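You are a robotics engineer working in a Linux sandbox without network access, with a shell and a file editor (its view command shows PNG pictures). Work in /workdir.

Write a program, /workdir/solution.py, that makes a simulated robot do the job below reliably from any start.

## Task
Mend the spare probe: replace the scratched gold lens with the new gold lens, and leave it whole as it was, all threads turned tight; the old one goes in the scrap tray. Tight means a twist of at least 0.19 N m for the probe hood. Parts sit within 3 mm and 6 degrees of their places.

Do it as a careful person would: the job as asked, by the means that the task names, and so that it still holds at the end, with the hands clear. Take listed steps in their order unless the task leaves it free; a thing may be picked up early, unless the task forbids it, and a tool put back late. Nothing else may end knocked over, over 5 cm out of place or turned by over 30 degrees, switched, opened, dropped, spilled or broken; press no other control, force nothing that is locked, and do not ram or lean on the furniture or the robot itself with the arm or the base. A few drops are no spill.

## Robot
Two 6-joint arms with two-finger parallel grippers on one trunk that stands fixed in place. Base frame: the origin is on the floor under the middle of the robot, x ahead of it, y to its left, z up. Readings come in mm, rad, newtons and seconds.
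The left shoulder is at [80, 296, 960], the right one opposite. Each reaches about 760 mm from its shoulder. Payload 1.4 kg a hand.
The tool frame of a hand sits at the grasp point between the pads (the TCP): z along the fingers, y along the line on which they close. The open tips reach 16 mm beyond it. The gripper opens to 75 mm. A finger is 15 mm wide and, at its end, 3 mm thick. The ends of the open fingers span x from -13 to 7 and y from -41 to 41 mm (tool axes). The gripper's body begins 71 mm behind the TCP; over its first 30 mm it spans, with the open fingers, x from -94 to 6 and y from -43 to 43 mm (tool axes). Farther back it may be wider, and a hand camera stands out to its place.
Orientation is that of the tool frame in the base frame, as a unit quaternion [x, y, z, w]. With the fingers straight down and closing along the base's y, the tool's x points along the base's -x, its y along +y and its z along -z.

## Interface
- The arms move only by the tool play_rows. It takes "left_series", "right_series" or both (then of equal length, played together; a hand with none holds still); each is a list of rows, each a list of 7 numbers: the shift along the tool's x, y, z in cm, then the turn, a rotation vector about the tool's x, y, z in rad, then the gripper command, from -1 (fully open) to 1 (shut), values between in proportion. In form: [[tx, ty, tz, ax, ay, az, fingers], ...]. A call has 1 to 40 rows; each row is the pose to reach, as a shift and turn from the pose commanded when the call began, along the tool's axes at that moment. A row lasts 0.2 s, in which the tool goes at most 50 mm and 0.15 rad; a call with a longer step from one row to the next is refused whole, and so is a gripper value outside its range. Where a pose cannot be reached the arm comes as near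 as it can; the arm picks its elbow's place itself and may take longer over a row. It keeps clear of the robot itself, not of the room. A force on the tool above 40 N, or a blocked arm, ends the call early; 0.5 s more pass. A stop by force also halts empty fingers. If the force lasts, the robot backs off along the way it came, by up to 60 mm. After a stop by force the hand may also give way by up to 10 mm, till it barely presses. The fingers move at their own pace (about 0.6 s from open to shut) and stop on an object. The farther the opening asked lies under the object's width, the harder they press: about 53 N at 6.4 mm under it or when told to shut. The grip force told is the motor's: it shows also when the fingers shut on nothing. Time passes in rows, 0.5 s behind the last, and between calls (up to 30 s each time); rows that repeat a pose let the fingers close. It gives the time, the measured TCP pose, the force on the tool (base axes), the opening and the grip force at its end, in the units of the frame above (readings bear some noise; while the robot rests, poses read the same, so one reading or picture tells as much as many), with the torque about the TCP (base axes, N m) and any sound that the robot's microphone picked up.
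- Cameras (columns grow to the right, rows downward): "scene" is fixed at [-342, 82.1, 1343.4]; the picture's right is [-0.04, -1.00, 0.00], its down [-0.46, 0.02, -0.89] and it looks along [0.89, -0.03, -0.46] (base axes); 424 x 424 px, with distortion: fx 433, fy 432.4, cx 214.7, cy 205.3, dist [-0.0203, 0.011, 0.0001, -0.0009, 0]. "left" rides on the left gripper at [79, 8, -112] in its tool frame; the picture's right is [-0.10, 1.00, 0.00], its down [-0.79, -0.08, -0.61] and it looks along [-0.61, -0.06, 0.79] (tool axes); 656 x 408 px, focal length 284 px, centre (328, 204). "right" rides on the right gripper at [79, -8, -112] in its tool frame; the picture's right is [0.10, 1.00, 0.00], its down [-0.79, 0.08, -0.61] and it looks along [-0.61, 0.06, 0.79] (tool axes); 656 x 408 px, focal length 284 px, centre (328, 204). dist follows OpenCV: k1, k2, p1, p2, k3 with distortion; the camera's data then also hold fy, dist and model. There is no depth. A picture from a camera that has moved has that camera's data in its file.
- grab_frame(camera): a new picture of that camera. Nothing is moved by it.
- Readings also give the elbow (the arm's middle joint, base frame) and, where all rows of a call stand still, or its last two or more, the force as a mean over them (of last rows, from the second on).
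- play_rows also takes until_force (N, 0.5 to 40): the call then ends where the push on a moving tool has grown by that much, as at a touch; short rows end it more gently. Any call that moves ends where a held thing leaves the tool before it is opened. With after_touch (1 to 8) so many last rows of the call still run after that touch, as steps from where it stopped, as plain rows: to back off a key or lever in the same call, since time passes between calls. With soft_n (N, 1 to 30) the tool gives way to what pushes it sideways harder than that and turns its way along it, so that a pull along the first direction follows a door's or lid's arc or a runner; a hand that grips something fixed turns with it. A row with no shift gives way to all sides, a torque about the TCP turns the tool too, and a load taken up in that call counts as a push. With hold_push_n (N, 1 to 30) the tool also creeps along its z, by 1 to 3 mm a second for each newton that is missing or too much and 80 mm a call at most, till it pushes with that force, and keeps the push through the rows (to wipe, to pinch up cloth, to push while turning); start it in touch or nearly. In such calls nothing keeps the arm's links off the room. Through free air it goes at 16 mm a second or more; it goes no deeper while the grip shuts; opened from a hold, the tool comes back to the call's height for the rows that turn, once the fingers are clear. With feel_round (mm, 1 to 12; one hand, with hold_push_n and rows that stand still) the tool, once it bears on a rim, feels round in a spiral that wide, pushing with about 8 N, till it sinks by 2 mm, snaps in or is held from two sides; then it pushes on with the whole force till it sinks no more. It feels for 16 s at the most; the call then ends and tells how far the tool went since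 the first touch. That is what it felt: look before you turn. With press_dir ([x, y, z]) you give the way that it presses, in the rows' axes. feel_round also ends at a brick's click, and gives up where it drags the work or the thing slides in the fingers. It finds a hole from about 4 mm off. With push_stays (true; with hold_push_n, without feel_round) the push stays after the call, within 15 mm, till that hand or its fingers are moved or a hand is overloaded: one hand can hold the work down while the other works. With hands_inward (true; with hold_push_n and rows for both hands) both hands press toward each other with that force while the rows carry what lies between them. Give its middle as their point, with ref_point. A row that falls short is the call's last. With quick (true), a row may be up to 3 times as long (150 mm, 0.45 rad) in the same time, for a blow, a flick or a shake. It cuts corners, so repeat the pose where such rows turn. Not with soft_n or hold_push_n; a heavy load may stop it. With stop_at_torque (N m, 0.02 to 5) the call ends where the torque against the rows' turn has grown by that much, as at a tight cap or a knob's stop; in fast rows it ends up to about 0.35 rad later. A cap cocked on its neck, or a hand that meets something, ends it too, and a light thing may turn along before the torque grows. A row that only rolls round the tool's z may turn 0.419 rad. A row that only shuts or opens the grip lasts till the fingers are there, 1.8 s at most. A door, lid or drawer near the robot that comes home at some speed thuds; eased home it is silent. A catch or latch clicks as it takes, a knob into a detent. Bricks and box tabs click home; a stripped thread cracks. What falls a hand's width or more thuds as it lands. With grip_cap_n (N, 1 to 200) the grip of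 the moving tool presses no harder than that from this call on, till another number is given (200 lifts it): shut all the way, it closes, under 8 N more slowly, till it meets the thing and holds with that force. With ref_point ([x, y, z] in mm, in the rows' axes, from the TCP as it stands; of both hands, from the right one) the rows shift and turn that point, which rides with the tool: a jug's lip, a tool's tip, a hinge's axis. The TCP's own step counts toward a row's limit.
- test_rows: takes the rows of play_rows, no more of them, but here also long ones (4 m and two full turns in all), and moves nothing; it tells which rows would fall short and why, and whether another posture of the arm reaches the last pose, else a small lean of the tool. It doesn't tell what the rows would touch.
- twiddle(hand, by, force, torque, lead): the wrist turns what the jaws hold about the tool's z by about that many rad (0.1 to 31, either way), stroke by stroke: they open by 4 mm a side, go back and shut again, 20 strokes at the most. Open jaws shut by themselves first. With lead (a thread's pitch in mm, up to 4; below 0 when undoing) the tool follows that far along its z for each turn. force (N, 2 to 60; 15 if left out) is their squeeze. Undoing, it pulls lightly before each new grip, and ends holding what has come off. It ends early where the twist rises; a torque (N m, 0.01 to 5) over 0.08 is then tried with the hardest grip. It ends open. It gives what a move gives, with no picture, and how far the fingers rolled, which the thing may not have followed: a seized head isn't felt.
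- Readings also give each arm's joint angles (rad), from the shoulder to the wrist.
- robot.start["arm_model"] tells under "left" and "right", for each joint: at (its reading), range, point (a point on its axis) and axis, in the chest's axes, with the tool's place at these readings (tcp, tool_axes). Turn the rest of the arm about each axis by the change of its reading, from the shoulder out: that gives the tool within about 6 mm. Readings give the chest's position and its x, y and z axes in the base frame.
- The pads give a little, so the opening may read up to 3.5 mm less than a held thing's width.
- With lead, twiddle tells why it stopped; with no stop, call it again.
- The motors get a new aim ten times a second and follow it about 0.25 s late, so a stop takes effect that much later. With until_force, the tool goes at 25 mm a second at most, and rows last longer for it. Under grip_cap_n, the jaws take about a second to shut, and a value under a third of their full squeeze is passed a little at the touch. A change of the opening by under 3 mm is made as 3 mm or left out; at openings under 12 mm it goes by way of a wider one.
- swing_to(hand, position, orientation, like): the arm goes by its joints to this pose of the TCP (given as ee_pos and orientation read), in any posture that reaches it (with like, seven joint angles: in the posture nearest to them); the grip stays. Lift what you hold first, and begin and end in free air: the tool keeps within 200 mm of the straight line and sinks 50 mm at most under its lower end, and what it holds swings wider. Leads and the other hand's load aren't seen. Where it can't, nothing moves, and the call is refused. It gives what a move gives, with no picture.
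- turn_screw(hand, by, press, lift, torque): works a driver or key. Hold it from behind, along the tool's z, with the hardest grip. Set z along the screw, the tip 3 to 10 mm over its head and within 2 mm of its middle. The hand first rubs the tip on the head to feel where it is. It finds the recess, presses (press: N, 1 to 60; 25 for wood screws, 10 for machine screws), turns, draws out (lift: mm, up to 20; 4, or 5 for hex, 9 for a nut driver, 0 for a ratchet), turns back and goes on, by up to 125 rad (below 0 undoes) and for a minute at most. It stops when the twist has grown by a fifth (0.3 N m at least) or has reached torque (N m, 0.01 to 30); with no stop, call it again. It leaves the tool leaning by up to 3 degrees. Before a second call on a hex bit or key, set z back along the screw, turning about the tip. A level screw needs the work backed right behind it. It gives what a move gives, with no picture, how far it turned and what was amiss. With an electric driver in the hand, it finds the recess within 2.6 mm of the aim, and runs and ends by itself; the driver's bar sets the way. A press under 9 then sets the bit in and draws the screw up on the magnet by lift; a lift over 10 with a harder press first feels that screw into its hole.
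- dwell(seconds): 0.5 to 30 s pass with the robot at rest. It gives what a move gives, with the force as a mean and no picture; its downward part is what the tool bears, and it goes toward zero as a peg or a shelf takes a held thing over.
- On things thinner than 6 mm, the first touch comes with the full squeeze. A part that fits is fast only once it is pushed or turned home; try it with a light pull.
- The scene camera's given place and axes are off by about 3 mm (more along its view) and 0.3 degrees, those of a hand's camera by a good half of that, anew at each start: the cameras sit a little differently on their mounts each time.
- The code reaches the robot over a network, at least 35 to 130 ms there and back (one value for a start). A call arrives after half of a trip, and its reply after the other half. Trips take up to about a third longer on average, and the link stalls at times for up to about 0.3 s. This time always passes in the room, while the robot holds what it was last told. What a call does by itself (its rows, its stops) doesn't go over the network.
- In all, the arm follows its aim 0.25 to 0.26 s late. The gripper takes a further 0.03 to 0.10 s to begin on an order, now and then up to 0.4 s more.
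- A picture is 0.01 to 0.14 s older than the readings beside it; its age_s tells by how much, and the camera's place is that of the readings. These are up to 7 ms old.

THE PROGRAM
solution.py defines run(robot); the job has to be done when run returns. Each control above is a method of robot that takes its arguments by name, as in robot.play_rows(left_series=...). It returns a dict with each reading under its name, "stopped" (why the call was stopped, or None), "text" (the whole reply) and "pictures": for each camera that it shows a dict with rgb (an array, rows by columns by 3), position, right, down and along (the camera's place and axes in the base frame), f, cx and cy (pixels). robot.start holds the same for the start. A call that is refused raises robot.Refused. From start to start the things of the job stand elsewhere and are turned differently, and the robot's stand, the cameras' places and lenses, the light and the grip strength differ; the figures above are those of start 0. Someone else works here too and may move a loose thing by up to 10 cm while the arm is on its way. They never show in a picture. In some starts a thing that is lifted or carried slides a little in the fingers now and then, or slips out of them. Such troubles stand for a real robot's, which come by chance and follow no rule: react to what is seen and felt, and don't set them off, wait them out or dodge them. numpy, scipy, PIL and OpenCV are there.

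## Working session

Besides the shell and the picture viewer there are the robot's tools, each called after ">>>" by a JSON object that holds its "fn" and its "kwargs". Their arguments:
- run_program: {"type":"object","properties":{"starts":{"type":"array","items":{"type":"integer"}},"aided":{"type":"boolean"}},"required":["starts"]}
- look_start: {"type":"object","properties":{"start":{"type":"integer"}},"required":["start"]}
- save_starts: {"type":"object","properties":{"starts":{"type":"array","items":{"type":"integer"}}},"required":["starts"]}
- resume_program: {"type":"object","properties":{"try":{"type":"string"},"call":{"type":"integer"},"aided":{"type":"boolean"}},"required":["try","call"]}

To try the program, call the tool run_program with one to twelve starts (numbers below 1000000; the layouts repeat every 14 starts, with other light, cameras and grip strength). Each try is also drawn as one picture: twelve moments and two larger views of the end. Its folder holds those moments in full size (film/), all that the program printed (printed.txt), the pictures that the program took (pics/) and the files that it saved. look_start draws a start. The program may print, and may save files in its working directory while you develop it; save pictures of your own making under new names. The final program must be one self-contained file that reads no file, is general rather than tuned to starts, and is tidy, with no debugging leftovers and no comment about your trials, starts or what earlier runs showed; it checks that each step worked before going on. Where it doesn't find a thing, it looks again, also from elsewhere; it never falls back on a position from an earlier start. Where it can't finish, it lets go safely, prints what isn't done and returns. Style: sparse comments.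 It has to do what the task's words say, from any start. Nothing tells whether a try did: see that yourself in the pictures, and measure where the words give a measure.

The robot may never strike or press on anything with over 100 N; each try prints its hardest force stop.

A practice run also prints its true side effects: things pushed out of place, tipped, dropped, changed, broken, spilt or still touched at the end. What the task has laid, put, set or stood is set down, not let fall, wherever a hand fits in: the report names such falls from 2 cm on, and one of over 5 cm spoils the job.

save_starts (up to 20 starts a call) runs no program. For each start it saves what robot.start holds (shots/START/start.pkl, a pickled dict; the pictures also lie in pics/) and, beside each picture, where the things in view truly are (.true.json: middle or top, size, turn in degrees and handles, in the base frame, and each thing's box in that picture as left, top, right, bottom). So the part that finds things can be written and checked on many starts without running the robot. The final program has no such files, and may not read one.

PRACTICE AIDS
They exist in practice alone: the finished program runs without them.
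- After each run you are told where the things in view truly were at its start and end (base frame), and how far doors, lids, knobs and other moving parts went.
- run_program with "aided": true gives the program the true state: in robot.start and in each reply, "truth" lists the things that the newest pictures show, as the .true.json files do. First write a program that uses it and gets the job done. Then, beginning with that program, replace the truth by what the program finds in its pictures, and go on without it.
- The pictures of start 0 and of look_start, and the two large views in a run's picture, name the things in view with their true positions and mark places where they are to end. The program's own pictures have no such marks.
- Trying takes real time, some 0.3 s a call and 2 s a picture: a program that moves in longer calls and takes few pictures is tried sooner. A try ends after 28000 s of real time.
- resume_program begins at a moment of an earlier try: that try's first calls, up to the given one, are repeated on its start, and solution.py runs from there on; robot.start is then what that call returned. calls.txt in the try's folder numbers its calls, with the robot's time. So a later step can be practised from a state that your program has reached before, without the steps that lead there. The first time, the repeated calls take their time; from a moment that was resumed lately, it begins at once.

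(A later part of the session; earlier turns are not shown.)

```bash
cd /workdir; cat src/p2_eye.py
```

```text
# ---------------------------------------------------------------- shapes

def circle(z, r, n, at=(0, 0)):
    a = (np.arange(n) + 0.5) * 2 * np.pi / n
    return np.c_[at[0] + r * np.cos(a), at[1] + r * np.sin(a), np.full(n, z)], np.c_[-np.sin(a), np.cos(a), 0 * a]


def line(p, q, n):
    p, q = np.array(p, float), np.array(q, float)
    return np.linspace(p, q, n + 2)[1:-1], np.tile((q - p) / norm(q - p), (n, 1))


class Shape:
    """A turned part: solids (z0, z1, r0, r1), rims (z, r) and straight flanks (z0, z1, r)."""

    def __init__(self, solids, rims=(), flanks=()):
        self.solids, self.rims, self.flanks = list(solids), list(rims), list(flanks)

    def put(self, other, z, seen=True):
        self.solids += [(a + z, b + z, r, s) for a, b, r, s in other.solids]
        if seen:
            self.rims += [(a + z, r) for a, r in other.rims]
            self.flanks += [(a + z, b + z, r) for a, b, r in other.flanks]
        return self

    def curves(self, eye):
        found = [circle(z, r, 48) for z, r in self.rims]
        for z0, z1, r in self.flanks:
            for side in (-1, 1):
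                a = np.arctan2(eye[1], eye[0]) + side * np.arccos(min(0.99, r / norm(eye[:2])))
                x, y = r * np.cos(a), r * np.sin(a)
                found.append(line([x, y, z0], [x, y, z1], int((z1 - z0) / 3)))
        return found

    def edges(self, eye):
        """Points on the edges that are seen from the eye, and the edges' directions."""
        X, D = (np.vstack(part) for part in zip(*self.curves(eye)))
        rays = X[:, None] + ((eye - X) / norm(eye - X, axis=1, keepdims=True))[:, None] * np.geomspace(1, 160, 70)[:, None]
        r = norm(rays[..., :2], axis=2) - np.where(norm(X[:, :2], axis=1, keepdims=True) > 28, 1.2, -0.15)
        seen = np.ones(len(X), bool)
        for z0, z1, r0, r1 in self.solids:
            seen &= ~(r < np.interp(rays[..., 2], [z0 + 0.1, z1 - 0.1], [r0, r1], left=-9, right=-9)).any(1)
        return X[seen], D[seen]

    def hull(self):
        return np.vstack([circle(z, r, 24)[0] for z0, z1, r0, r1 in self.solids for z, r in ((z0, r0), (z1, r1))])


PLATE, PLATE_TOP = np.array([44.3, 34.4]), 6.7
SCREWS = np.array([[1, 1], [-1, 1], [-1, -1], [1, -1]]) * [36.15, 26.1]
SEAT, RING_STEP, SPIGOT = 74.7, 15.0, 6.0
HOOD_TOP, HOOD_HEIGHT, THREAD = 129.4, 64.8, 4.0

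RING = Shape([(-15, 0, 15, 15), (-21, -15, 11, 11)], [(-0.2, 15), (-0.2, 11.3), (-15, 15)], [(-15, 0, 15)])
HOOD = Shape([(-64.8, -7.15, 22.2, 22.2), (-7.15, 0, 22.2, 14.1)],
             [(0, 8.68), (0, 14.1), (-7.15, 22.2), (-64.8, 22.2)], [(-64.8, -48, 22.2)])
TOPPLED_RING = Shape([], [(-15, 11), (-21, 11), (-21, 8.5)], [(-21, -15, 11)]).put(RING, 0)
TOPPLED_HOOD = Shape([], [(-64.8, 18), (-42.4, 22.2), (-19.3, 22.2)], [(-48, -7.15, 22.2)]).put(HOOD, 0)


class Probe(Shape):
    """The probe's fixed body, in a frame on the table under its axis."""

    def __init__(self, rings=0):
        super().__init__([(PLATE_TOP, 21.15, 26.85, 26.85), (21.15, 67, 20.75, 20.75), (67, SEAT, 20.75, 16.5)],
                         [(21.15, 26.85), (21.15, 20.75)], [(21.15, 64, 20.75)])
        if rings:
            top = SEAT + rings * RING_STEP
            self.solids += [(SEAT, top, 15, 15)]
            self.rims += [(SEAT + k * RING_STEP, 15) for k in range(rings)] + [(top - 0.2, 15), (top - 0.2, 11.3)]
            self.flanks += [(SEAT, top, 15)]

    def curves(self, eye):
        found = super().curves(eye)
        corners = np.c_[np.sign(SCREWS) * PLATE, np.full(4, PLATE_TOP)]
        for k, screw in enumerate(SCREWS):
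            found.append(line(corners[k], corners[k - 1], 12))
            X, D = circle(PLATE_TOP, 3.3, 20, screw)
            X[(X[:, :2] - screw) @ (eye[:2] - screw) < 0, 2] += 4.6
            found.append((X, D))
        return found


# ---------------------------------------------------------------- pictures

FINGER = [(5, -1, 17), (-11, -1, 17), (5, 4.5, 17), (-11, 4.5, 17), (7, -1, -71), (-70, -1, -71),
          (7, 24, -71), (-70, 24, -71), (7, 14, -30)]
HAND = [(x, y, z) for x in (7, -94) for y in (-62, 62) for z in (-66, -90)]
# lowest and highest hue, least saturation
COLOURS = {"gold": (33, 80, 0.25), "orange": (8, 32, 0.5), "red": (315, 370, 0.3), "blue": (208, 240, 0.52)}


class View:
    """A picture of the hand camera, and where that camera was."""

    def __init__(self, picture, arm):
        self.rgb = cv2.GaussianBlur(picture["rgb"].astype(np.float32), (0, 0), 0.6)
        self.f, self.centre = picture["f"], np.array([picture["cx"], picture["cy"]])
        axes = Rotation.from_matrix(np.c_[picture["right"], picture["down"], picture["along"]]).as_matrix()
        self.camera = pose(picture["position"], axes)
        self.q, self.mount = arm.q, inv(arm.reading) @ self.camera
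        self.frame = cv2.erode(np.ones(self.rgb.shape[:2], np.uint8), np.ones((7, 7)), borderValue=0)
        self.open = self.frame.copy()
        for side in (-1, 1):
            self.cover(apply(arm.reading, np.add(FINGER, [0, arm.width / 2, 0]) * [1, side, 1]))
        self.cover(apply(arm.reading, HAND))

    def project(self, X):
        Y = apply(inv(self.camera), X)
        return self.centre + self.f * Y[..., :2] / np.maximum(Y[..., 2:], 5)

    def on_level(self, u, z):
        ray = np.c_[(np.reshape(u, (-1, 2)) - self.centre) / self.f, np.ones(np.size(u) // 2)] @ self.camera[:3, :3].T
        return self.camera[:3, 3] + ray * (z - self.camera[2, 3]) / np.minimum(ray[:, 2:], -0.02)

    def cover(self, X):
        hull = cv2.convexHull(np.round(self.project(X)).astype(np.int32))
        cv2.fillConvexPoly(self.open, hull, 0)
        cv2.polylines(self.open, [hull], True, 0, 5)

    def pick(self, image, u):
        """An image's values at some points; 0 outside it."""
        x, y = np.moveaxis(np.round(u).astype(int), -1, 0)
        inside = (x >= 0) & (x < image.shape[1]) & (y >= 0) & (y < image.shape[0])
        return image[y * inside, x * inside] * inside

    def outline(self, shape, T):
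        X, D = shape.edges(apply(inv(T), self.camera[:3, 3]))
        u = self.project(apply(T, X))
        along = self.project(apply(T, X + 0.1 * D)) - u
        along /= norm(along, axis=1)[:, None] + 1e-9
        seen = self.pick(self.open, u) > 0
        return X[seen], u[seen], along[seen] @ [[0, 1], [-1, 0]]

    def nearest_edges(self, u, normal, reach):
        d = np.arange(-reach - 1, reach + 1.01, 0.5)
        profile = 0
        for k in (-1, 0, 1):
            m = (u[:, None] + d[:, None] * normal[:, None] + k * normal[:, None, ::-1] * [1, -1]).astype(np.float32)
            profile = profile + cv2.remap(self.rgb, m[..., 0], m[..., 1], cv2.INTER_CUBIC) / 3
        slope = norm(profile[:, 2:] - profile[:, :-2], axis=2)
        left, middle, right = slope[:, :-2], slope[:, 1:-1], slope[:, 2:]
        merit = ((middle >= right) & (middle > left)) * np.minimum(middle, 30) * np.exp(-1.4 * (d[2:-2] / reach) ** 2)
        best = np.arange(len(u)), merit.argmax(1)
        a, b, c = left[best], middle[best], right[best]
        offset = d[2:-2][best[1]] + 0.25 * np.clip((a - c) / np.minimum(a - 2 * b + c, -1e-6), -1, 1)
        return u + offset[:, None] * normal, np.clip((b - 2.5) / 8, 0, 1) * (merit[best] > 0)

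    def best_shift(self, shape, T, reach):
        """The shift across the view, within about that reach, at which a shape's edges match best."""
        _, u, normal = self.outline(shape, T)
        scale = apply(inv(self.camera), apply(T, shape.hull().mean(0)))[2] / self.f
        reach = int(np.clip(reach / scale, 6, 40))
        pad = ((reach, reach), (reach, reach), (0, 0))
        smooth = cv2.GaussianBlur(self.rgb, (0, 0), 0.8)
        gx, gy = (np.pad(cv2.Sobel(smooth, -1, *d) / 8 * self.open[..., None], pad) for d in ((1, 0), (0, 1)))
        match = np.zeros((2 * reach + 1, 2 * reach + 1))
        for (x, y), (nx, ny) in zip(np.round(u).astype(int), normal):
            box = np.s_[y:y + 2 * reach + 1, x:x + 2 * reach + 1]
            across, along = norm(gx[box] * nx + gy[box] * ny, axis=2), norm(gx[box] * ny - gy[box] * nx, axis=2)
            match += (across - along) / (across + along + 4)
        y, x = np.unravel_index(match.argmax(), match.shape)
        return self.camera[:3, :2] @ [x - reach, y - reach] * scale

    def refine(self, shape, T, spread, d):
        prior, score = inv(spread), 0.0
        information = prior
        for reach in (6, 4, 3, 2, 2):
            X, u, normal = self.outline(shape, nudged(T, d))
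            if len(X) < 30:
                return 0.0, d, spread
            edge, strength = self.nearest_edges(u, normal, reach)

            def misses(d):
                return ((self.project(apply(nudged(T, d), X)) - edge) * normal).sum(1)

            r = misses(d)
            J = np.transpose([(misses(d + e) - r) / e.sum() for e in np.diag([1e-2] * 3 + [1e-4] * 3)])
            for k in range(5):
                weight = strength / (1 + (r / (reach / 5 * (1 + 2 * (k == 0)))) ** 2) / 0.7 ** 2
                information = prior + J.T * weight @ J
                d = d - np.linalg.solve(information, prior @ d + J.T @ (weight * r))
                r = misses(d)
            score = np.mean((np.abs(r) < 0.7) & (strength > 0.1))
        return score, d, inv(information)

    def fit(self, shape, T, spread, reach):
        """Fits a shape's edges near pose T. Gives the share that match, the correction and its spread."""
        best = self.refine(shape, T, spread, np.zeros(6))
        if best[0] < 0.75:
            shift = self.best_shift(shape, T, reach)
            for depth in (0, -4, 4):
                start = np.r_[shift + depth * (T[:3, 3] - self.camera[:3, 3]) / norm(T[:3, 3] - self.camera[:3, 3]), 0, 0, 0]
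                best = max(best, self.refine(shape, T, spread, start), key=lambda fit: fit[0])
        return best

    def dark_spots(self):
        """The middles of round dark spots, and their radii in pixels."""
        grey = self.rgb[..., 1]
        around = cv2.morphologyEx(grey, cv2.MORPH_CLOSE, np.ones((45, 45)))
        dark = ((grey < 0.5 * around) & (self.open > 0)).astype(np.uint8)
        spots = []
        for contour in cv2.findContours(dark, cv2.RETR_LIST, cv2.CHAIN_APPROX_NONE)[0]:
            if len(contour) >= 6:
                (x, y), (a, b), _ = cv2.fitEllipse(contour)
                if 2 < max(a, b) < 70 and min(a, b) > 0.35 * max(a, b) and cv2.contourArea(contour) > 0.6 * a * b:
                    spots.append((x, y, (max(a, b) + 1) / 2))
        return np.reshape(spots, (-1, 3))

    def spots_of(self, spots, z, radius):
        """Where the dark spots of about that radius lie on a level."""
        X = self.on_level(spots[:, :2], z)
        size = spots[:, 2] * apply(inv(self.camera), X)[:, 2] / self.f / radius
        return X[(size > 0.7) & (size < 1.45)]

    def tint(self, u):
        """Where the picture is even, and how much less blue it is than most of the even ones among these points."""
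        light = np.log(cv2.GaussianBlur(self.rgb, (0, 0), 1.5) + 4)
        slope = np.hypot(cv2.Sobel(light, -1, 1, 0), cv2.Sobel(light, -1, 0, 1)).max(2) / 8
        blue = cv2.GaussianBlur(light[..., 2] - light[..., 0], (0, 0), 1.5)
        even = ((slope < 0.028) & (self.open > 0)).astype(np.uint8)
        u = u[self.pick(even, u) > 0]
        return even, (np.percentile(self.pick(blue, u), 65) if len(u) >= 10 else np.inf) - blue

    def bare_top(self, u):
        """The even, bluish region on which most of these points lie."""
        even, tint = self.tint(u)
        even &= np.abs(tint) < 0.09
        labels = cv2.connectedComponents(cv2.morphologyEx(even, cv2.MORPH_OPEN, np.ones((3, 3))), connectivity=4)[1]
        votes = np.bincount(self.pick(labels, u))
        return np.isin(labels, 1 + np.flatnonzero(votes[1:] >= 6)).astype(np.uint8)

    def silver(self, u):
        """What is grey beside the bluish table on which these points lie."""
        tint = self.tint(u)[1]
        return cv2.morphologyEx(self.open & (tint > 0.11) & (tint < 0.42), cv2.MORPH_OPEN, np.ones((7, 7)))

    def colour(self, name):
        hue, saturation, value = cv2.split(cv2.cvtColor(cv2.GaussianBlur(self.rgb, (0, 0), 0.8) / 255, cv2.COLOR_RGB2HSV))
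        low, high, least = COLOURS[name]
        return (((hue - low) % 360 < high - low) & (saturation > least) & (value > 0.08) & (self.open > 0)).astype(np.uint8)

    def share(self, name, X):
        """How much of the outline round some points has a colour."""
        inside = self.painted(self.project(X))
        return cv2.countNonZero(inside & self.colour(name)) / max(1, cv2.countNonZero(inside))

    def painted(self, u):
        hull = cv2.convexHull(np.round(8 * u).astype(np.int32))
        return cv2.fillConvexPoly(np.zeros_like(self.open), hull, 1, shift=3) & self.open

    def blobs(self, mask, z, least, most):
        """Where the patches of a mask with a radius between two bounds lie on a level."""
        found = []
        for patch in patches(mask, 25):
            middle, radius = cv2.minEnclosingCircle(patch)
            X = self.on_level(middle, z)[0]
            if least < radius * apply(inv(self.camera), X)[2] / self.f < most:
                found.append(X)
        return found

    def fit_box(self, patch, corners):
        """Fits the outline of a box on the table to a patch. Gives their overlap and the box's pose."""
        def placed(x):
            return pose([x[0], x[1], TABLE], turn(UP * x[2] / 50))

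        def overlap(x):
            box = self.painted(self.project(apply(placed(x), corners)))
            return cv2.countNonZero(box & seen) / max(1, cv2.countNonZero(box | seen))

        seen, best = self.painted(patch), (0.0, None)
        middle = self.on_level(np.argwhere(seen).mean(0)[::-1], TABLE + corners[:, 2].mean())[0, :2]
        for yaw in np.arange(4) * np.pi / 4:
            x, step = np.r_[middle, 50 * yaw], 12.0
            while step > 0.7:
                trial = max((x + step * e for e in np.vstack([np.zeros(3), np.eye(3), -np.eye(3)])), key=overlap)
                x, step = trial, step / 2 if (trial == x).all() else step
            best = max(best, (overlap(x), placed(x)), key=lambda fit: fit[0])
        return best


def patches(mask, least):
    """The outlines of a mask's patches, largest first."""
    mask = cv2.morphologyEx(mask, cv2.MORPH_CLOSE, np.ones((3, 3)))
    hulls = [cv2.convexHull(c) for c in cv2.findContours(mask, cv2.RETR_EXTERNAL, cv2.CHAIN_APPROX_SIMPLE)[0]]
    return sorted((h[:, 0] for h in hulls if cv2.contourArea(h) > least), key=cv2.contourArea, reverse=True)


def spread_of(shift, degrees, axes=np.eye(3)):
    A = np.kron(np.eye(2), axes)
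    return A @ np.diag(np.r_[shift, np.radians(degrees)] ** 2) @ A.T


class Tracker:
    """A Kalman filter for the probe's place, the joints' offsets and play, and the camera's seat."""

    OFFSET, PLAY, SEATING = np.s_[3:9], np.s_[9:15], np.s_[15:]
    SLACK = np.array([3, 1, 1.5, 2, 3, 3]) / 1000
    FIRST_GUESS = np.r_[0, 0, 0, np.array([0, -10, 15, -10, 0, 0]) / 1000, np.zeros(12)]
    FIRST_SPREAD = np.diag(np.r_[60, 60, 0.3, np.array([15, 20, 25, 45, 35, 40]) / 1000, SLACK, 2, 2, 2.5, [0.004] * 3] ** 2)

    def __init__(self, arm):
        self.arm, self.q, self.mount = arm, arm.q, None
        self.x, self.spread = self.FIRST_GUESS, self.FIRST_SPREAD
        arm.error = self.x[self.OFFSET]

    def probe(self, x=None):
        x = self.x if x is None else x
        return pose([x[0], x[1], TABLE], turn(UP * x[2]))

    def camera(self, x=None):
        x = self.x if x is None else x
        return self.arm.chain.pose(self.arm.q + x[self.OFFSET] + x[self.PLAY]) @ self.seat(x)

    def seat(self, x=None):
        return nudged(self.mount, (self.x if x is None else x)[self.SEATING])

    def look(self):
        view = View(self.arm.robot.grab_frame(camera="left")["pictures"]["left"], self.arm)
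        self.mount = view.mount if self.mount is None else self.mount
        moved, self.q = np.abs(self.arm.q - self.q), self.arm.q
        keep, noise = np.ones(21), np.zeros(21)
        keep[self.PLAY] = np.exp(-moved / 0.008)
        noise[self.PLAY] = self.SLACK ** 2 * (1.05 - keep[self.PLAY] ** 2)
        noise[self.OFFSET] = (np.array([1, 8, 8, 10, 2, 1]) / 1000 * moved[:4].max()) ** 2
        self.x, self.spread = self.x * keep, self.spread * np.outer(keep, keep) + np.diag(noise)
        self.arm.error = self.x[self.OFFSET] + self.x[self.PLAY]
        view.camera = self.camera()
        return view

    def recall(self, view):
        """An earlier view, with its camera placed by what is known now."""
        view.camera = self.arm.chain.pose(view.q + self.x[self.OFFSET]) @ self.seat()
        return view

    def measure(self, view, shape, reach=10):
        """Fits the probe in a view; gives the share of edges that match, and the filter's new state."""
        x = self.x.copy()
        T = self.probe(x)
        J = np.transpose([gap(view.camera @ inv(self.camera(x + e)) @ self.probe(x + e), T) / 1e-5 for e in np.eye(21) * 1e-5])
        before = J @ self.spread @ J.T
        score, d, after = view.fit(shape, T, before, reach)
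        gain = self.spread @ J.T @ inv(before)
        seen = inv(view.camera) @ nudged(T, d)
        for _ in range(3):
            x += gain @ gap(view.camera @ seen, view.camera @ inv(self.camera(x)) @ self.probe(x))
        return score, x, self.spread - gain @ (before - after) @ gain.T

    def accept(self, view, x, spread):
        self.x, self.spread = x, (spread + spread.T) / 2
        self.arm.error = x[self.OFFSET] + x[self.PLAY]
        view.camera = self.camera()

    def find_probe(self, view):
        """Looks for the hood's hole above two of the plate's screws."""
        spots, tried, best = view.dark_spots(), [], (0.6,)
        screws = view.spots_of(spots, TABLE + 9, 3.7)[:, :2]
        for hole in view.spots_of(spots, TABLE + HOOD_TOP, 8.7)[:, :2]:
            near = screws[norm(screws - hole, axis=1) < 75]
            for (a, b), (m, n) in itertools.product(itertools.combinations(near, 2), itertools.permutations(SCREWS, 2)):
                yaw = np.arctan2(*(b - a)[::-1]) - np.arctan2(*(n - m)[::-1])
                middle = (a + b) / 2 - turn(UP * yaw)[:2, :2] @ (m + n) / 2
                place = np.r_[middle, (yaw + np.pi / 2) % np.pi - np.pi / 2]
                if abs(norm(b - a) / norm(n - m) - 1) > 0.12 or norm(middle - hole) > 22:
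                    continue
                if any(norm((place - old) * [1, 1, 50]) < 8 for old in tried):
                    continue
                tried.append(place)
                tilt = np.r_[(hole - middle) / HOOD_TOP @ [[0, 1], [-1, 0]], 0]
                shape = Probe().put(HOOD, HOOD_TOP)
                score, d, _ = view.refine(shape, self.probe(place), spread_of([20] * 3, [5] * 3), np.r_[0, 0, 0, tilt])
                if score > best[0] and norm(d[3:5]) < 0.15 and norm(d[:3]) < 35:
                    best = score, place, inv(view.camera) @ nudged(self.probe(place), d)
        if len(best) == 1:
            return False
        x, self.spread = np.r_[best[1], self.FIRST_GUESS[3:]], self.FIRST_SPREAD
        for _ in range(4):
            T = inv(self.camera(x)) @ self.probe(x)
            J = np.transpose([gap(inv(self.camera(x + e)) @ self.probe(x + e), T) / 1e-5 for e in np.eye(21) * 1e-5])
            x += self.spread @ J.T @ np.linalg.solve(J @ self.spread @ J.T, gap(best[2], T))
        self.accept(view, x, self.spread)
        self.accept(view, *self.measure(view, Probe().put(HOOD, HOOD_TOP))[1:])
        return True
```

```bash
cd /workdir; sed -n 1,450p src/p3_job.py
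```

```text
# ---------------------------------------------------------------- the job

PINCH = np.array([-2.0, 0.0, 12.5])  # the point between the pads that goes to a part's waist
CELL, MAP_CORNER, MAP_SIZE = 4.0, np.array([156.0, -260.0]), (161, 190)
CELLS = np.dstack([MAP_CORNER + CELL * np.moveaxis(np.indices(MAP_SIZE), 0, -1), np.full(MAP_SIZE, TABLE)])
# distance and bearing from the shoulder, height, heading and pitch of the fingers
LOOKOUTS = [(300, -2, 1000, -2, 8), (290, -24, 1000, -24, 16), (310, -47, 1000, -47, 10), (430, -32, 990, -32, 20),
            (260, -58, 1000, -58, 8), (250, -34, 1000, -34, 6), (270, -30, 1000, 40, 4), (230, -15, 1000, 85, -20),
            (380, -12, 1000, -12, 16), (420, -55, 990, -55, 18)]
TRAY_SIDES, TRAY_HEIGHT, TRAY_FLOOR = np.array([100.0, 85.0]), 24.0, 3.0
TRAY = np.array([(x * a, y * b, z) for a, b in ((50, 39.5), (47, 42.5))
                 for x in (-1, 1) for y in (-1, 1) for z in (0, TRAY_HEIGHT)])
SWINGS = np.radians([0, 15, -15, 30, -30, 45, -45, 60, -60, 80, -80, 100, -100])
QUARTER = np.pi / 2
STROKE_PITCH = np.radians(16)
TIGHT = 0.58  # N m as read: the twist asked for, the wrist's friction and a margin
HOPELESS = -6
TRUNK_FRONT, RIGHT_ARM = 145, 105
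UNSEEN_SLOPE = 0.3  # how far a thing on unseen ground is taken to lean back, per height
# headings and tilts in which a fallen part may rest, flat or against something
FLAT = np.radians([(0, 0), (0, 180)] + [(heading, 90) for heading in range(0, 360, 15)])
LEANING = np.radians(list(itertools.product(range(0, 360, 45), (25, 55, 125, 155))))


def first(pair):
    return pair[0]


def cell_of(X):
    return tuple(np.clip(np.round((X[..., :2] - MAP_CORNER) / CELL).astype(int), 0, np.subtract(MAP_SIZE, 1)).T)


def depth_in(cells):
    return CELL * cv2.distanceTransform(cells, cv2.DIST_L2, 5)


def heading_of(T):
    return np.arctan2(-T[0, 1], T[1, 1])


def pitched_back(tool):
    return tool[2, 0] > 0


def toppled(T):
    return T[2, 2] < 0.98


def landing(hold):
    """The tilt at which a part in that hold is set down: as near upright as the hand's pitch allows."""
    lean = np.arctan2(-hold[0, 2], -hold[2, 2])
    rest = next(tilt for tilt in np.array([0, 1, -1, 2, -2]) * QUARTER if abs(lean - tilt) < 1.05)
    return lean - np.clip(lean - rest, -0.66, 0.84)


def hand_points(width):
    w = width / 2
    edges = [((x0, s * (w + 4), 17), (x1, s * (w + 22), -71)) for x0, x1 in ((6, 7), (-12, -70)) for s in (-1, 1)]
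    edges += [((x, -62, z), (x, 62, z)) for x, z in ((7, -66), (-27, -66), (-60, -66), (-94, -66), (-94, -100), (-94, -130))]
    edges += [((x, y, -130), (x, y, -280)) for x, y in ((0, 0), (-88, 0), (-44, 44), (-44, -44))]
    edges += [((7, y, -90), (100, y, -100)) for y in (-18, 8, 34)] + [((105, -18, -135), (105, 34, -135))]
    return np.vstack([np.linspace(a, b, 10) for a, b in edges])


def clear_of(X, middle, radius, top):
    """How far some points stay from an upright cylinder on the table."""
    return np.maximum(norm(X[:, :2] - middle[:2], axis=1) - radius, X[:, 2] - top).min()


class Part:
    """A ring of some colour, or the hood. Its foot is the point of the floor under its waist.

    While it is upright, the fingertips reach `depth` under its top.
    """

    def __init__(self, name, colour=None):
        self.name, self.colour = name, colour
        self.shapes = (RING, TOPPLED_RING) if colour else (HOOD, TOPPLED_HOOD)
        self.radius, self.height, self.waist, self.depth = (15, 21, 7.5, 11.5) if colour else (22.2, HOOD_HEIGHT, 33.5, 39)
        self.hull, self.hand = self.shapes[0].hull(), hand_points(2 * self.radius + 18)
        self.at, self.put = None, False  # its pose while it is loose, and whether the hand left it there

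    def shape(self, T):
        return self.shapes[int(toppled(T))]

    def resting(self, foot, heading=0.0, tilt=0.0):
        """Its pose on a floor, with the top tilted toward the heading."""
        R = turn(UP * heading) @ turn([0, tilt, 0])
        return pose(np.r_[foot[:2] + self.waist * R[:2, 2], foot[2] - (self.hull @ R[2]).min()], R)

    def foot(self, T):
        return np.r_[apply(T, -self.waist * UP)[:2], apply(T, self.hull)[:, 2].min()]

    def settled(self, T, within=QUARTER):
        """Pose T, put flat if it lacks no more than that angle."""
        tilt = np.arctan2(-T[2, 0], T[2, 2])
        flat = np.round(tilt / QUARTER) * QUARTER
        return self.resting(self.foot(T), heading_of(T), flat if abs(tilt - flat) < within else tilt)

    def clearance(self, X, T):
        middle, hull = self.foot(T), apply(T, self.hull)
        return clear_of(X, middle, norm((hull - middle)[:, :2], axis=1).max(), hull[:, 2].max())

    def hold(self, lean):
        """Its pose in the tool's frame, when the fingers lean so much against its axis."""
        R = facing(0, lean).T
        down = self.depth - 3.5 * np.cos(lean) - 8 * np.sin(lean) if 0 < lean < 0.86 else self.waist + 5.5 * (abs(lean) > 2)
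        return pose(PINCH + down * R[:, 2], R)

    def grasp(self, top, heading):
        return pose(top, turn(UP * heading)) @ inv(self.hold(STROKE_PITCH))

    def fit(self, view, T, spread, reach):
        """Fits it near a pose; gives the share of edges that match and the correction."""
        score, d, _ = view.fit(self.shape(T), T, spread, reach)
        return score * (d @ inv(spread) @ d < 20), d

    def evidence(self, sights, heading, tilt, slack):
        """How many more of its edges show than by chance in some views, each with a foot, and its best pose there."""
        spread = spread_of([self.radius / 3] * 2 + [3], [1, slack, 12], turn(UP * heading))
        fits = []
        for view, foot in sights:
            T = self.resting(foot, heading, tilt)
            score, d = self.fit(view, T, spread, 0.7 * self.radius)
            T = nudged(T, d)
            fits.append(((score - 0.45) * len(view.outline(self.shape(T), T)[0]), T))
        return np.mean([count for count, _ in fits]), self.settled(max(fits, key=first)[1], 0.2)


class Job:
    def __init__(self, robot):
        self.robot = robot
        self.arm = Arm(robot)
        self.eye = Tracker(self.arm)
        self.hood, self.old, self.new = Part("hood"), Part("scratched lens", "gold"), Part("new lens", "gold")
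        self.stack = [self.old, Part("blue ring", "blue"), Part("red ring", "red"), self.hood]  # from the bottom up
        self.parts, self.wanted, self.stack_read = self.stack + [self.new], [self.new] + self.stack[1:], False
        self.turns, self.tight = 0.0, False  # how far the hood is undone
        self.probe_known, self.tray, self.right = False, None, read_pose(robot.start, "right")
        self.table, self.off_table, self.unseen = np.zeros((3, *MAP_SIZE), np.uint8)
        self.held = self.hold = self.from_probe = self.doubt = None
        self.missed = []  # the tool's poses for the grips that have just failed

    # ---- where things are

    def on_probe(self, height):
        return self.eye.probe()[:3, 3] + height * UP

    def near_probe(self, T):
        return norm(T[:2, 3] - self.eye.x[:2]) < 15

    def seat_height(self, part):
        if part is self.hood:
            return HOOD_TOP + np.clip(self.turns, 0, THREAD)
        return SEAT + RING_STEP * (1 + (self.stack + [part]).index(part))

    def seat(self, part):
        return self.on_probe(self.seat_height(part) - part.height)

    def loose(self, but=None):
        return [part for part in self.parts if part.at is not None and part is not but]

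    def forget(self, part):
        self.stack, part.at = [other for other in self.stack if other is not part], None

    def probe_shape(self):
        if self.hood in self.stack:
            return Probe().put(HOOD, self.seat_height(self.hood), seen=self.turns == 0)
        return Probe(len(self.stack))

    def in_tray(self, p):
        return self.tray is not None and (np.abs(apply(inv(self.tray), p)[:2]) < TRAY_SIDES / 2 - 6).all()

    def old_in_tray(self):
        return self.old.at is not None and self.in_tray(self.old.foot(self.old.at))

    def look(self, probe=True):
        view = self.eye.look()
        if self.held:
            self.refit_hold(view)
        if probe and self.probe_known:
            score, x, spread = self.eye.measure(view, self.probe_shape())
            if score > 0.55:
                self.eye.accept(view, x, spread)
        if self.held:
            self.hold = self.eye.seat() @ view.held
        return view

    def refit_hold(self, view):
        """Finds how the held part sits in the fingers; it is taken to have tipped only if that fits far better."""
        T, clear = self.arm.tool @ self.hold, view.open
        view.open = view.frame
        axes, shape = turn(UP * heading_of(T)), self.held.shapes[int(self.hold[0, 2] > 0 or self.hold[2, 2] > 0)]
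        for start, least in ((T, 0.45), (raised(T, -12), 0.5)):
            firm, tipped = (view.fit(shape, start, spread_of([3, 1.5, 3], [0.5, tip, 0.1], axes), 8) for tip in (0.5, 6))
            score, d, _ = tipped if tipped[0] > firm[0] + 0.12 else firm
            view.hold_seen = score > least
            if view.hold_seen:
                T = nudged(start, d)
                break
        view.open, view.held = clear, inv(view.camera) @ T
        view.cover(apply(T, self.held.hull))

    def refit(self, view, part, T, slack=6.0, least=0.55):
        """The pose of a part that rests near pose T, or None."""
        score, d = part.fit(view, T, spread_of([slack, slack, 2.5], [0.7, 0.7, 0.1 + 3 * toppled(T)]), 2.5 * slack)
        return part.settled(nudged(T, d), 0.2) if score > least else None

    def check_probe(self, view, part):
        """Notes whether a part sits on the probe or only lies on top of it; False if it is not there."""
        for rise in (0, SPIGOT):
            T = part.resting(self.seat(part) + rise * UP)
            score, d = part.fit(view, T, spread_of([1 + rise / 3] * 2 + [2], [2, 2, 0.1]), 4)
            log("check_probe", part.name, rise, score, d[:3], np.degrees(d[3:5]), part.colour and view.share(part.colour, apply(T, part.hull)))
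            alike = score > 0.55 and view.share(part.colour, apply(T, part.hull)) > 0.05 if part.colour else score > 0.65
            if alike and abs(d[2]) < 6:
                self.forget(part)
                seated = abs(rise + d[2]) < 2.5 and norm(d[:2]) < 2.5 and norm(d[3:5]) < 0.08
                if seated or part is self.hood and self.turns < THREAD:
                    self.stack.append(part)
                else:
                    part.at = part.settled(nudged(T, d))
                return True
        return False

    def hide_tall(self, view):
        view.cover(apply(self.eye.probe(), self.probe_shape().hull()))
        if self.hood.at is not None:
            view.cover(apply(self.hood.at, self.hood.hull))
        return view

    def hood_places(self, view):
        """Where a view shows the hood's open end, or a grey patch of its size: whole, or as far as the table is behind it."""
        view.cover(apply(self.eye.probe(), np.c_[np.sign(SCREWS) * PLATE, np.full(4, PLATE_TOP)]))
        silver = view.silver(view.project(CELLS[self.table > 0]))
        pixels, cut = np.argwhere(silver), silver.copy()
        cut[tuple(pixels.T)] = self.off_table[cell_of(view.on_level(pixels[:, ::-1], TABLE))] == 0
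        places = list(view.spots_of(view.dark_spots(), TABLE + HOOD_HEIGHT, 18))
        for mask in (silver, cut):
            places += [p for p in view.blobs(mask, TABLE + 40, 15, 48) if all(norm((p - q)[:2]) > 30 for q in places)]
        return places

    def candidates(self, view, part, near):
        """The places in a view where a part may have its foot, nearest first."""
        self.hide_tall(view)
        places = view.blobs(view.colour(part.colour), TABLE + 12, 9, 28) if part.colour else self.hood_places(view)
        feet = [np.r_[p[:2], TABLE + TRAY_FLOOR * self.in_tray(p)] for p in places]
        return sorted((foot for foot in feet if not self.taken(foot, part)), key=lambda foot: norm((foot - near)[:2]))

    def taken(self, foot, part):
        """Whether a place is off the table or belongs to something else."""
        off = self.off_table[cell_of(foot)] + norm((CELLS[cell_of(foot)] - foot)[:2])
        if off > 14 or part is self.new and self.old_in_tray() and self.in_tray(foot):
            return True
        return any(norm((other.foot(other.at) - foot)[:2]) < 22 for other in self.loose(part))

    def spot(self, view, part, near):
        """The pose of a part that stands upright somewhere in a view, or None."""
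        fits = (self.refit(view, part, part.resting(foot), 8) for foot in self.candidates(view, part, near))
        return next((T for T in fits if T is not None), None)

    def spot_tray(self, view):
        """Gives the share of the tray that shows in a view, and its pose."""
        for patch in patches(self.hide_tall(view).colour("orange"), 200)[:2]:
            overlap, T = view.fit_box(patch, TRAY)
            if overlap > 0.78:
                return view.pick(view.open, view.project(apply(T, TRAY))).mean(), T
        return 0.0, None

    def notice(self, view):
        """Notes where the tray and the loose parts in a view have been moved to; tells whether the tray shows."""
        share, tray = self.spot_tray(view)
        if share >= 0.4:
            if self.old_in_tray():
                self.old.at = pose((tray - self.tray)[:3, 3]) @ self.old.at
            self.tray = tray
        for part in self.loose(but=self.old):
            in_view = view.pick(view.open, view.project(apply(part.at, part.hull))).mean() > 0.8
            if in_view and self.refit(view, part, part.at) is None:
                T = self.spot(view, part, part.at[:3, 3])
                part.at = part.at if T is None else T
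        return share >= 0.4

    def map_table(self, view):
        """Adds the bare table in a view to the map. Unseen ground beyond the probe may have things on it."""
        around = apply(self.eye.probe(), np.vstack([circle(0, r, 40)[0] for r in (70, 90)]))
        sure = view.project(np.vstack([around, CELLS[self.table > 0][::23]]))
        self.table |= view.pick(view.bare_top(sure), view.project(CELLS))
        seen = cv2.morphologyEx(self.table, cv2.MORPH_CLOSE, cv2.getStructuringElement(cv2.MORPH_ELLIPSE, (41, 41)))
        unseen = (1 - seen) & (norm(CELLS[..., :2], axis=2) > norm(self.eye.x[:2]))
        self.off_table, self.unseen = depth_in(1 - seen), depth_in(unseen) - depth_in(1 - unseen)

    def unseen_depth(self, X):
        return (self.unseen[cell_of(X)] - UNSEEN_SLOPE * (X[:, 2] - TABLE)).max()

    def lookouts(self):
        for r, bearing, z, *angles in LOOKOUTS:
            place = self.arm.chain.point[0, :2] + r * turn(UP * np.radians(bearing))[:2, 0]
            yield pose(np.r_[place, z], facing(*np.radians(angles)))

    def look_around(self):
        self.arm.jaws(20)
        for goal in self.lookouts():
            self.travel(goal)
            yield self.look()

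    def find_probe(self):
        """Goes from lookout to lookout till two of them agree on the probe; gives the views."""
        views, guessed = [], False
        for view in self.look_around():
            views.append(view)
            if guessed and not self.probe_known:
                score, x, spread = self.eye.measure(view, self.probe_shape(), 28)
                self.probe_known = score > 0.6
                if self.probe_known:
                    self.eye.accept(view, x, spread)
            if not self.probe_known:
                guessed = self.eye.find_probe(view) or guessed
            if self.probe_known and len(views) >= 4:
                return views
        raise Trouble("the probe was not found")

    def survey(self):
        """Finds the probe, the bare table, the tray and the new lens."""
        views = self.find_probe()
        self.arm.jaws(70)
        for share in (0.15, 0.85, 0.5):  # views from three sides tell the joints' offsets
            self.travel(self.at_hood(np.interp(share, [0, 1], self.stroke_ends()), 64))
            self.look()
        for view in map(self.eye.recall, views):
            self.map_table(view)
        shown = 0.0
        for k, view in enumerate(itertools.chain(views, self.look_around())):
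            if k >= len(views):
                self.map_table(view)
            shown, self.tray = max((shown, self.tray), self.spot_tray(view), key=first)
            if (T := self.spot(view, self.new, self.on_probe(0))) is not None:
                self.new.at = T
            if k + 1 >= len(views) and shown >= 0.4 and self.new.at is not None:
                return
        raise Trouble("the tray or the new lens was not found")

    def close_looks(self, foot):
        """Looks down on a place from up to three sides."""
        arm, X = self.arm, hand_points(20)
        arm.jaws(20)
        for swings in np.radians([(0, 20, -20), (70, 45, 100), (-70, -45, -100)]):
            for height, pitch, swing in itertools.product((100, 140, 190), (0.1, 0.3, 0.5), swings):
                R = facing(arm.chain.bearing(foot) + swing, pitch)
                goal = pose(foot + height * (UP - (pitch - 0.1) * R[:3, 2] * [2, 2, 0]), R)
                hand = apply(goal, X)
                free = self.clearance(hand) > 26 and self.unseen_depth(hand) < -15
                if free and self.in_sight(goal @ self.eye.mount, foot) and arm.room(goal) > 0.05:
                    self.travel(goal)
                    yield self.look()
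                    break

    def identify(self, part, foot):
        """The pose of a part that rests any way up near a place, or None."""
        sights = []
        for view in self.close_looks(foot):
            sights += [(view, seen) for seen in self.candidates(view, part, foot)[:1] if norm(seen - foot) < 45]
        if not sights:
            return None
        for ways, slack in ((FLAT, 1.5), (LEANING, 12)):
            count, T = max((part.evidence(sights, heading, tilt, slack) for heading, tilt in ways), key=first)
            log("evidence", count, T[:3, 3], T[:3, 2])
            if count > 25:
                return T

    def locate(self, part, near):
        """Looks for a part from where the hand is, then from the lookouts."""
        self.forget(part)
        tried = []
        for view in itertools.chain([self.look()], self.look_around()):
            if self.check_probe(view, part):
                return
            self.map_table(view)
            for foot in self.candidates(view, part, near)[:3]:
                if sum(norm(foot - other) < 20 for other in tried) < 2:
                    tried.append(foot)
                    part.at = self.identify(part, foot)
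                    if part.at is not None:
                        return
        raise Trouble(f"the {part.name} was not found")

    # ---- where the hand may go

    def clearance(self, X, but=None, probe=True):
        """How far some points stay from the things on the table."""
        gaps = [np.inf] + [part.clearance(X, part.at) for part in self.loose(but)]
        if self.probe_known and probe:
            top = TABLE + (self.seat_height(self.stack[-1]) if self.stack else SEAT)
            outside = (np.abs(apply(inv(self.eye.probe()), X)[:, :2]) - PLATE).max(1)
            gaps += [clear_of(X, self.eye.x, 24, top), np.maximum(outside, X[:, 2] - TABLE - PLATE_TOP).min()]
        if self.tray is not None:
            outside = (np.abs(apply(inv(self.tray), X)[:, :2]) - TRAY_SIDES / 2 + 2).max(1)
            gaps.append(np.maximum(np.abs(outside) - 2, X[:, 2] - TABLE - TRAY_HEIGHT).min())
        return min(gaps)

    def clear_of_robot(self, X):
        return min(X[:, 0].min() - TRUNK_FRONT, clear_of(X, self.right[:3, 3], RIGHT_ARM, np.inf))

    def in_sight(self, camera, foot, part=None):
        return self.clearance(np.linspace(camera[:3, 3], foot, 20)[:-5], part) > 12

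    def travel(self, goal):
        """Goes to a pose, round the trunk and as high over the things on the way as they need."""
        arm, X, end = self.arm, hand_points(self.arm.width), self.arm.solve(goal)
        if end is None:
            raise Trouble("a place is out of the arm's reach")
        if self.held:
            X = np.vstack([X, apply(self.hold, self.held.hull)])
        d = gap(goal, arm.tool)
        n = 3 + int(max(norm(d[:3]) / 15, np.abs(end - arm.q).max() / 0.1))
        line = [arm.chain.pose(q + arm.error) for q in np.linspace(arm.q, end, n)]
        ahead = np.array([max(0, TRUNK_FRONT + 25 - apply(T, X)[:, 0].min()) for T in line])
        ahead = np.maximum(0, ahead - np.linspace(ahead[0], ahead[-1], n))
        line = [pose([x, 0, 0]) @ T for x, T in zip(ahead, line)]
        heights = np.array([T[2, 3] for T in line])
        apart = np.abs(np.arange(n) - np.arange(n)[:, None]) * norm(d[:2]) / (n - 1)
        back = pitched_back(goal) or pitched_back(arm.tool)
        for margin, wary in ((26, back), (18, back), (18, False), (10, False)):
            lift = np.array([self.lift_needed(apply(T, X), margin, wary) for T in line])
            roof = (np.where(lift > 0, heights + lift, 0) - 1.2 * np.maximum(apart - 20, 0)).max(1)
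            path = [raised(T, max(0, z - T[2, 3])) for T, z in zip(line, roof)]
            if all(arm.room(T) > -0.06 for T in path):
                break
        if roof[0] > heights[0] + 6:
            arm.move(path[0], 10)
            arm.settle(path[0], 4, 3)
        arm.follow(path[1:])
        if roof[-1] > heights[-1] + 6:
            arm.move(goal, 10)

    def lift_needed(self, X, margin, wary):
        """How far some points have to rise to clear the known things and, if wary, the unseen ground."""
        least = max(0, margin + TABLE - X[:, 2].min(), wary * (self.unseen_depth(X) + margin) / UNSEEN_SLOPE)
        return next(dz for dz in itertools.count(least, 4) if self.clearance(X + dz * UP) > margin)

    def merit(self, part, T, hold):
        """How well the hand gets at a part in pose T with that hold: 12 at best, at a pinch below 0."""
        tool = T @ inv(hold)
        X = apply(tool, part.hand)
        room = min(self.arm.room(tool), self.arm.room(raised(tool, part.depth + 40)) + 0.04)
        free = min(self.clearance(X, part, not self.near_probe(T)) - 5, self.clear_of_robot(X))
        merit = min(12, free, 50 * np.sign(room) * np.sqrt(abs(room)) - 12.5)
        merit -= 3 * sum(norm(gap(tool, other) * np.repeat([1, 100], 3)) < 20 for other in self.missed)
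        depth = self.unseen_depth(X)
        if pitched_back(tool):  # the hand's body then leans far out, and low
```

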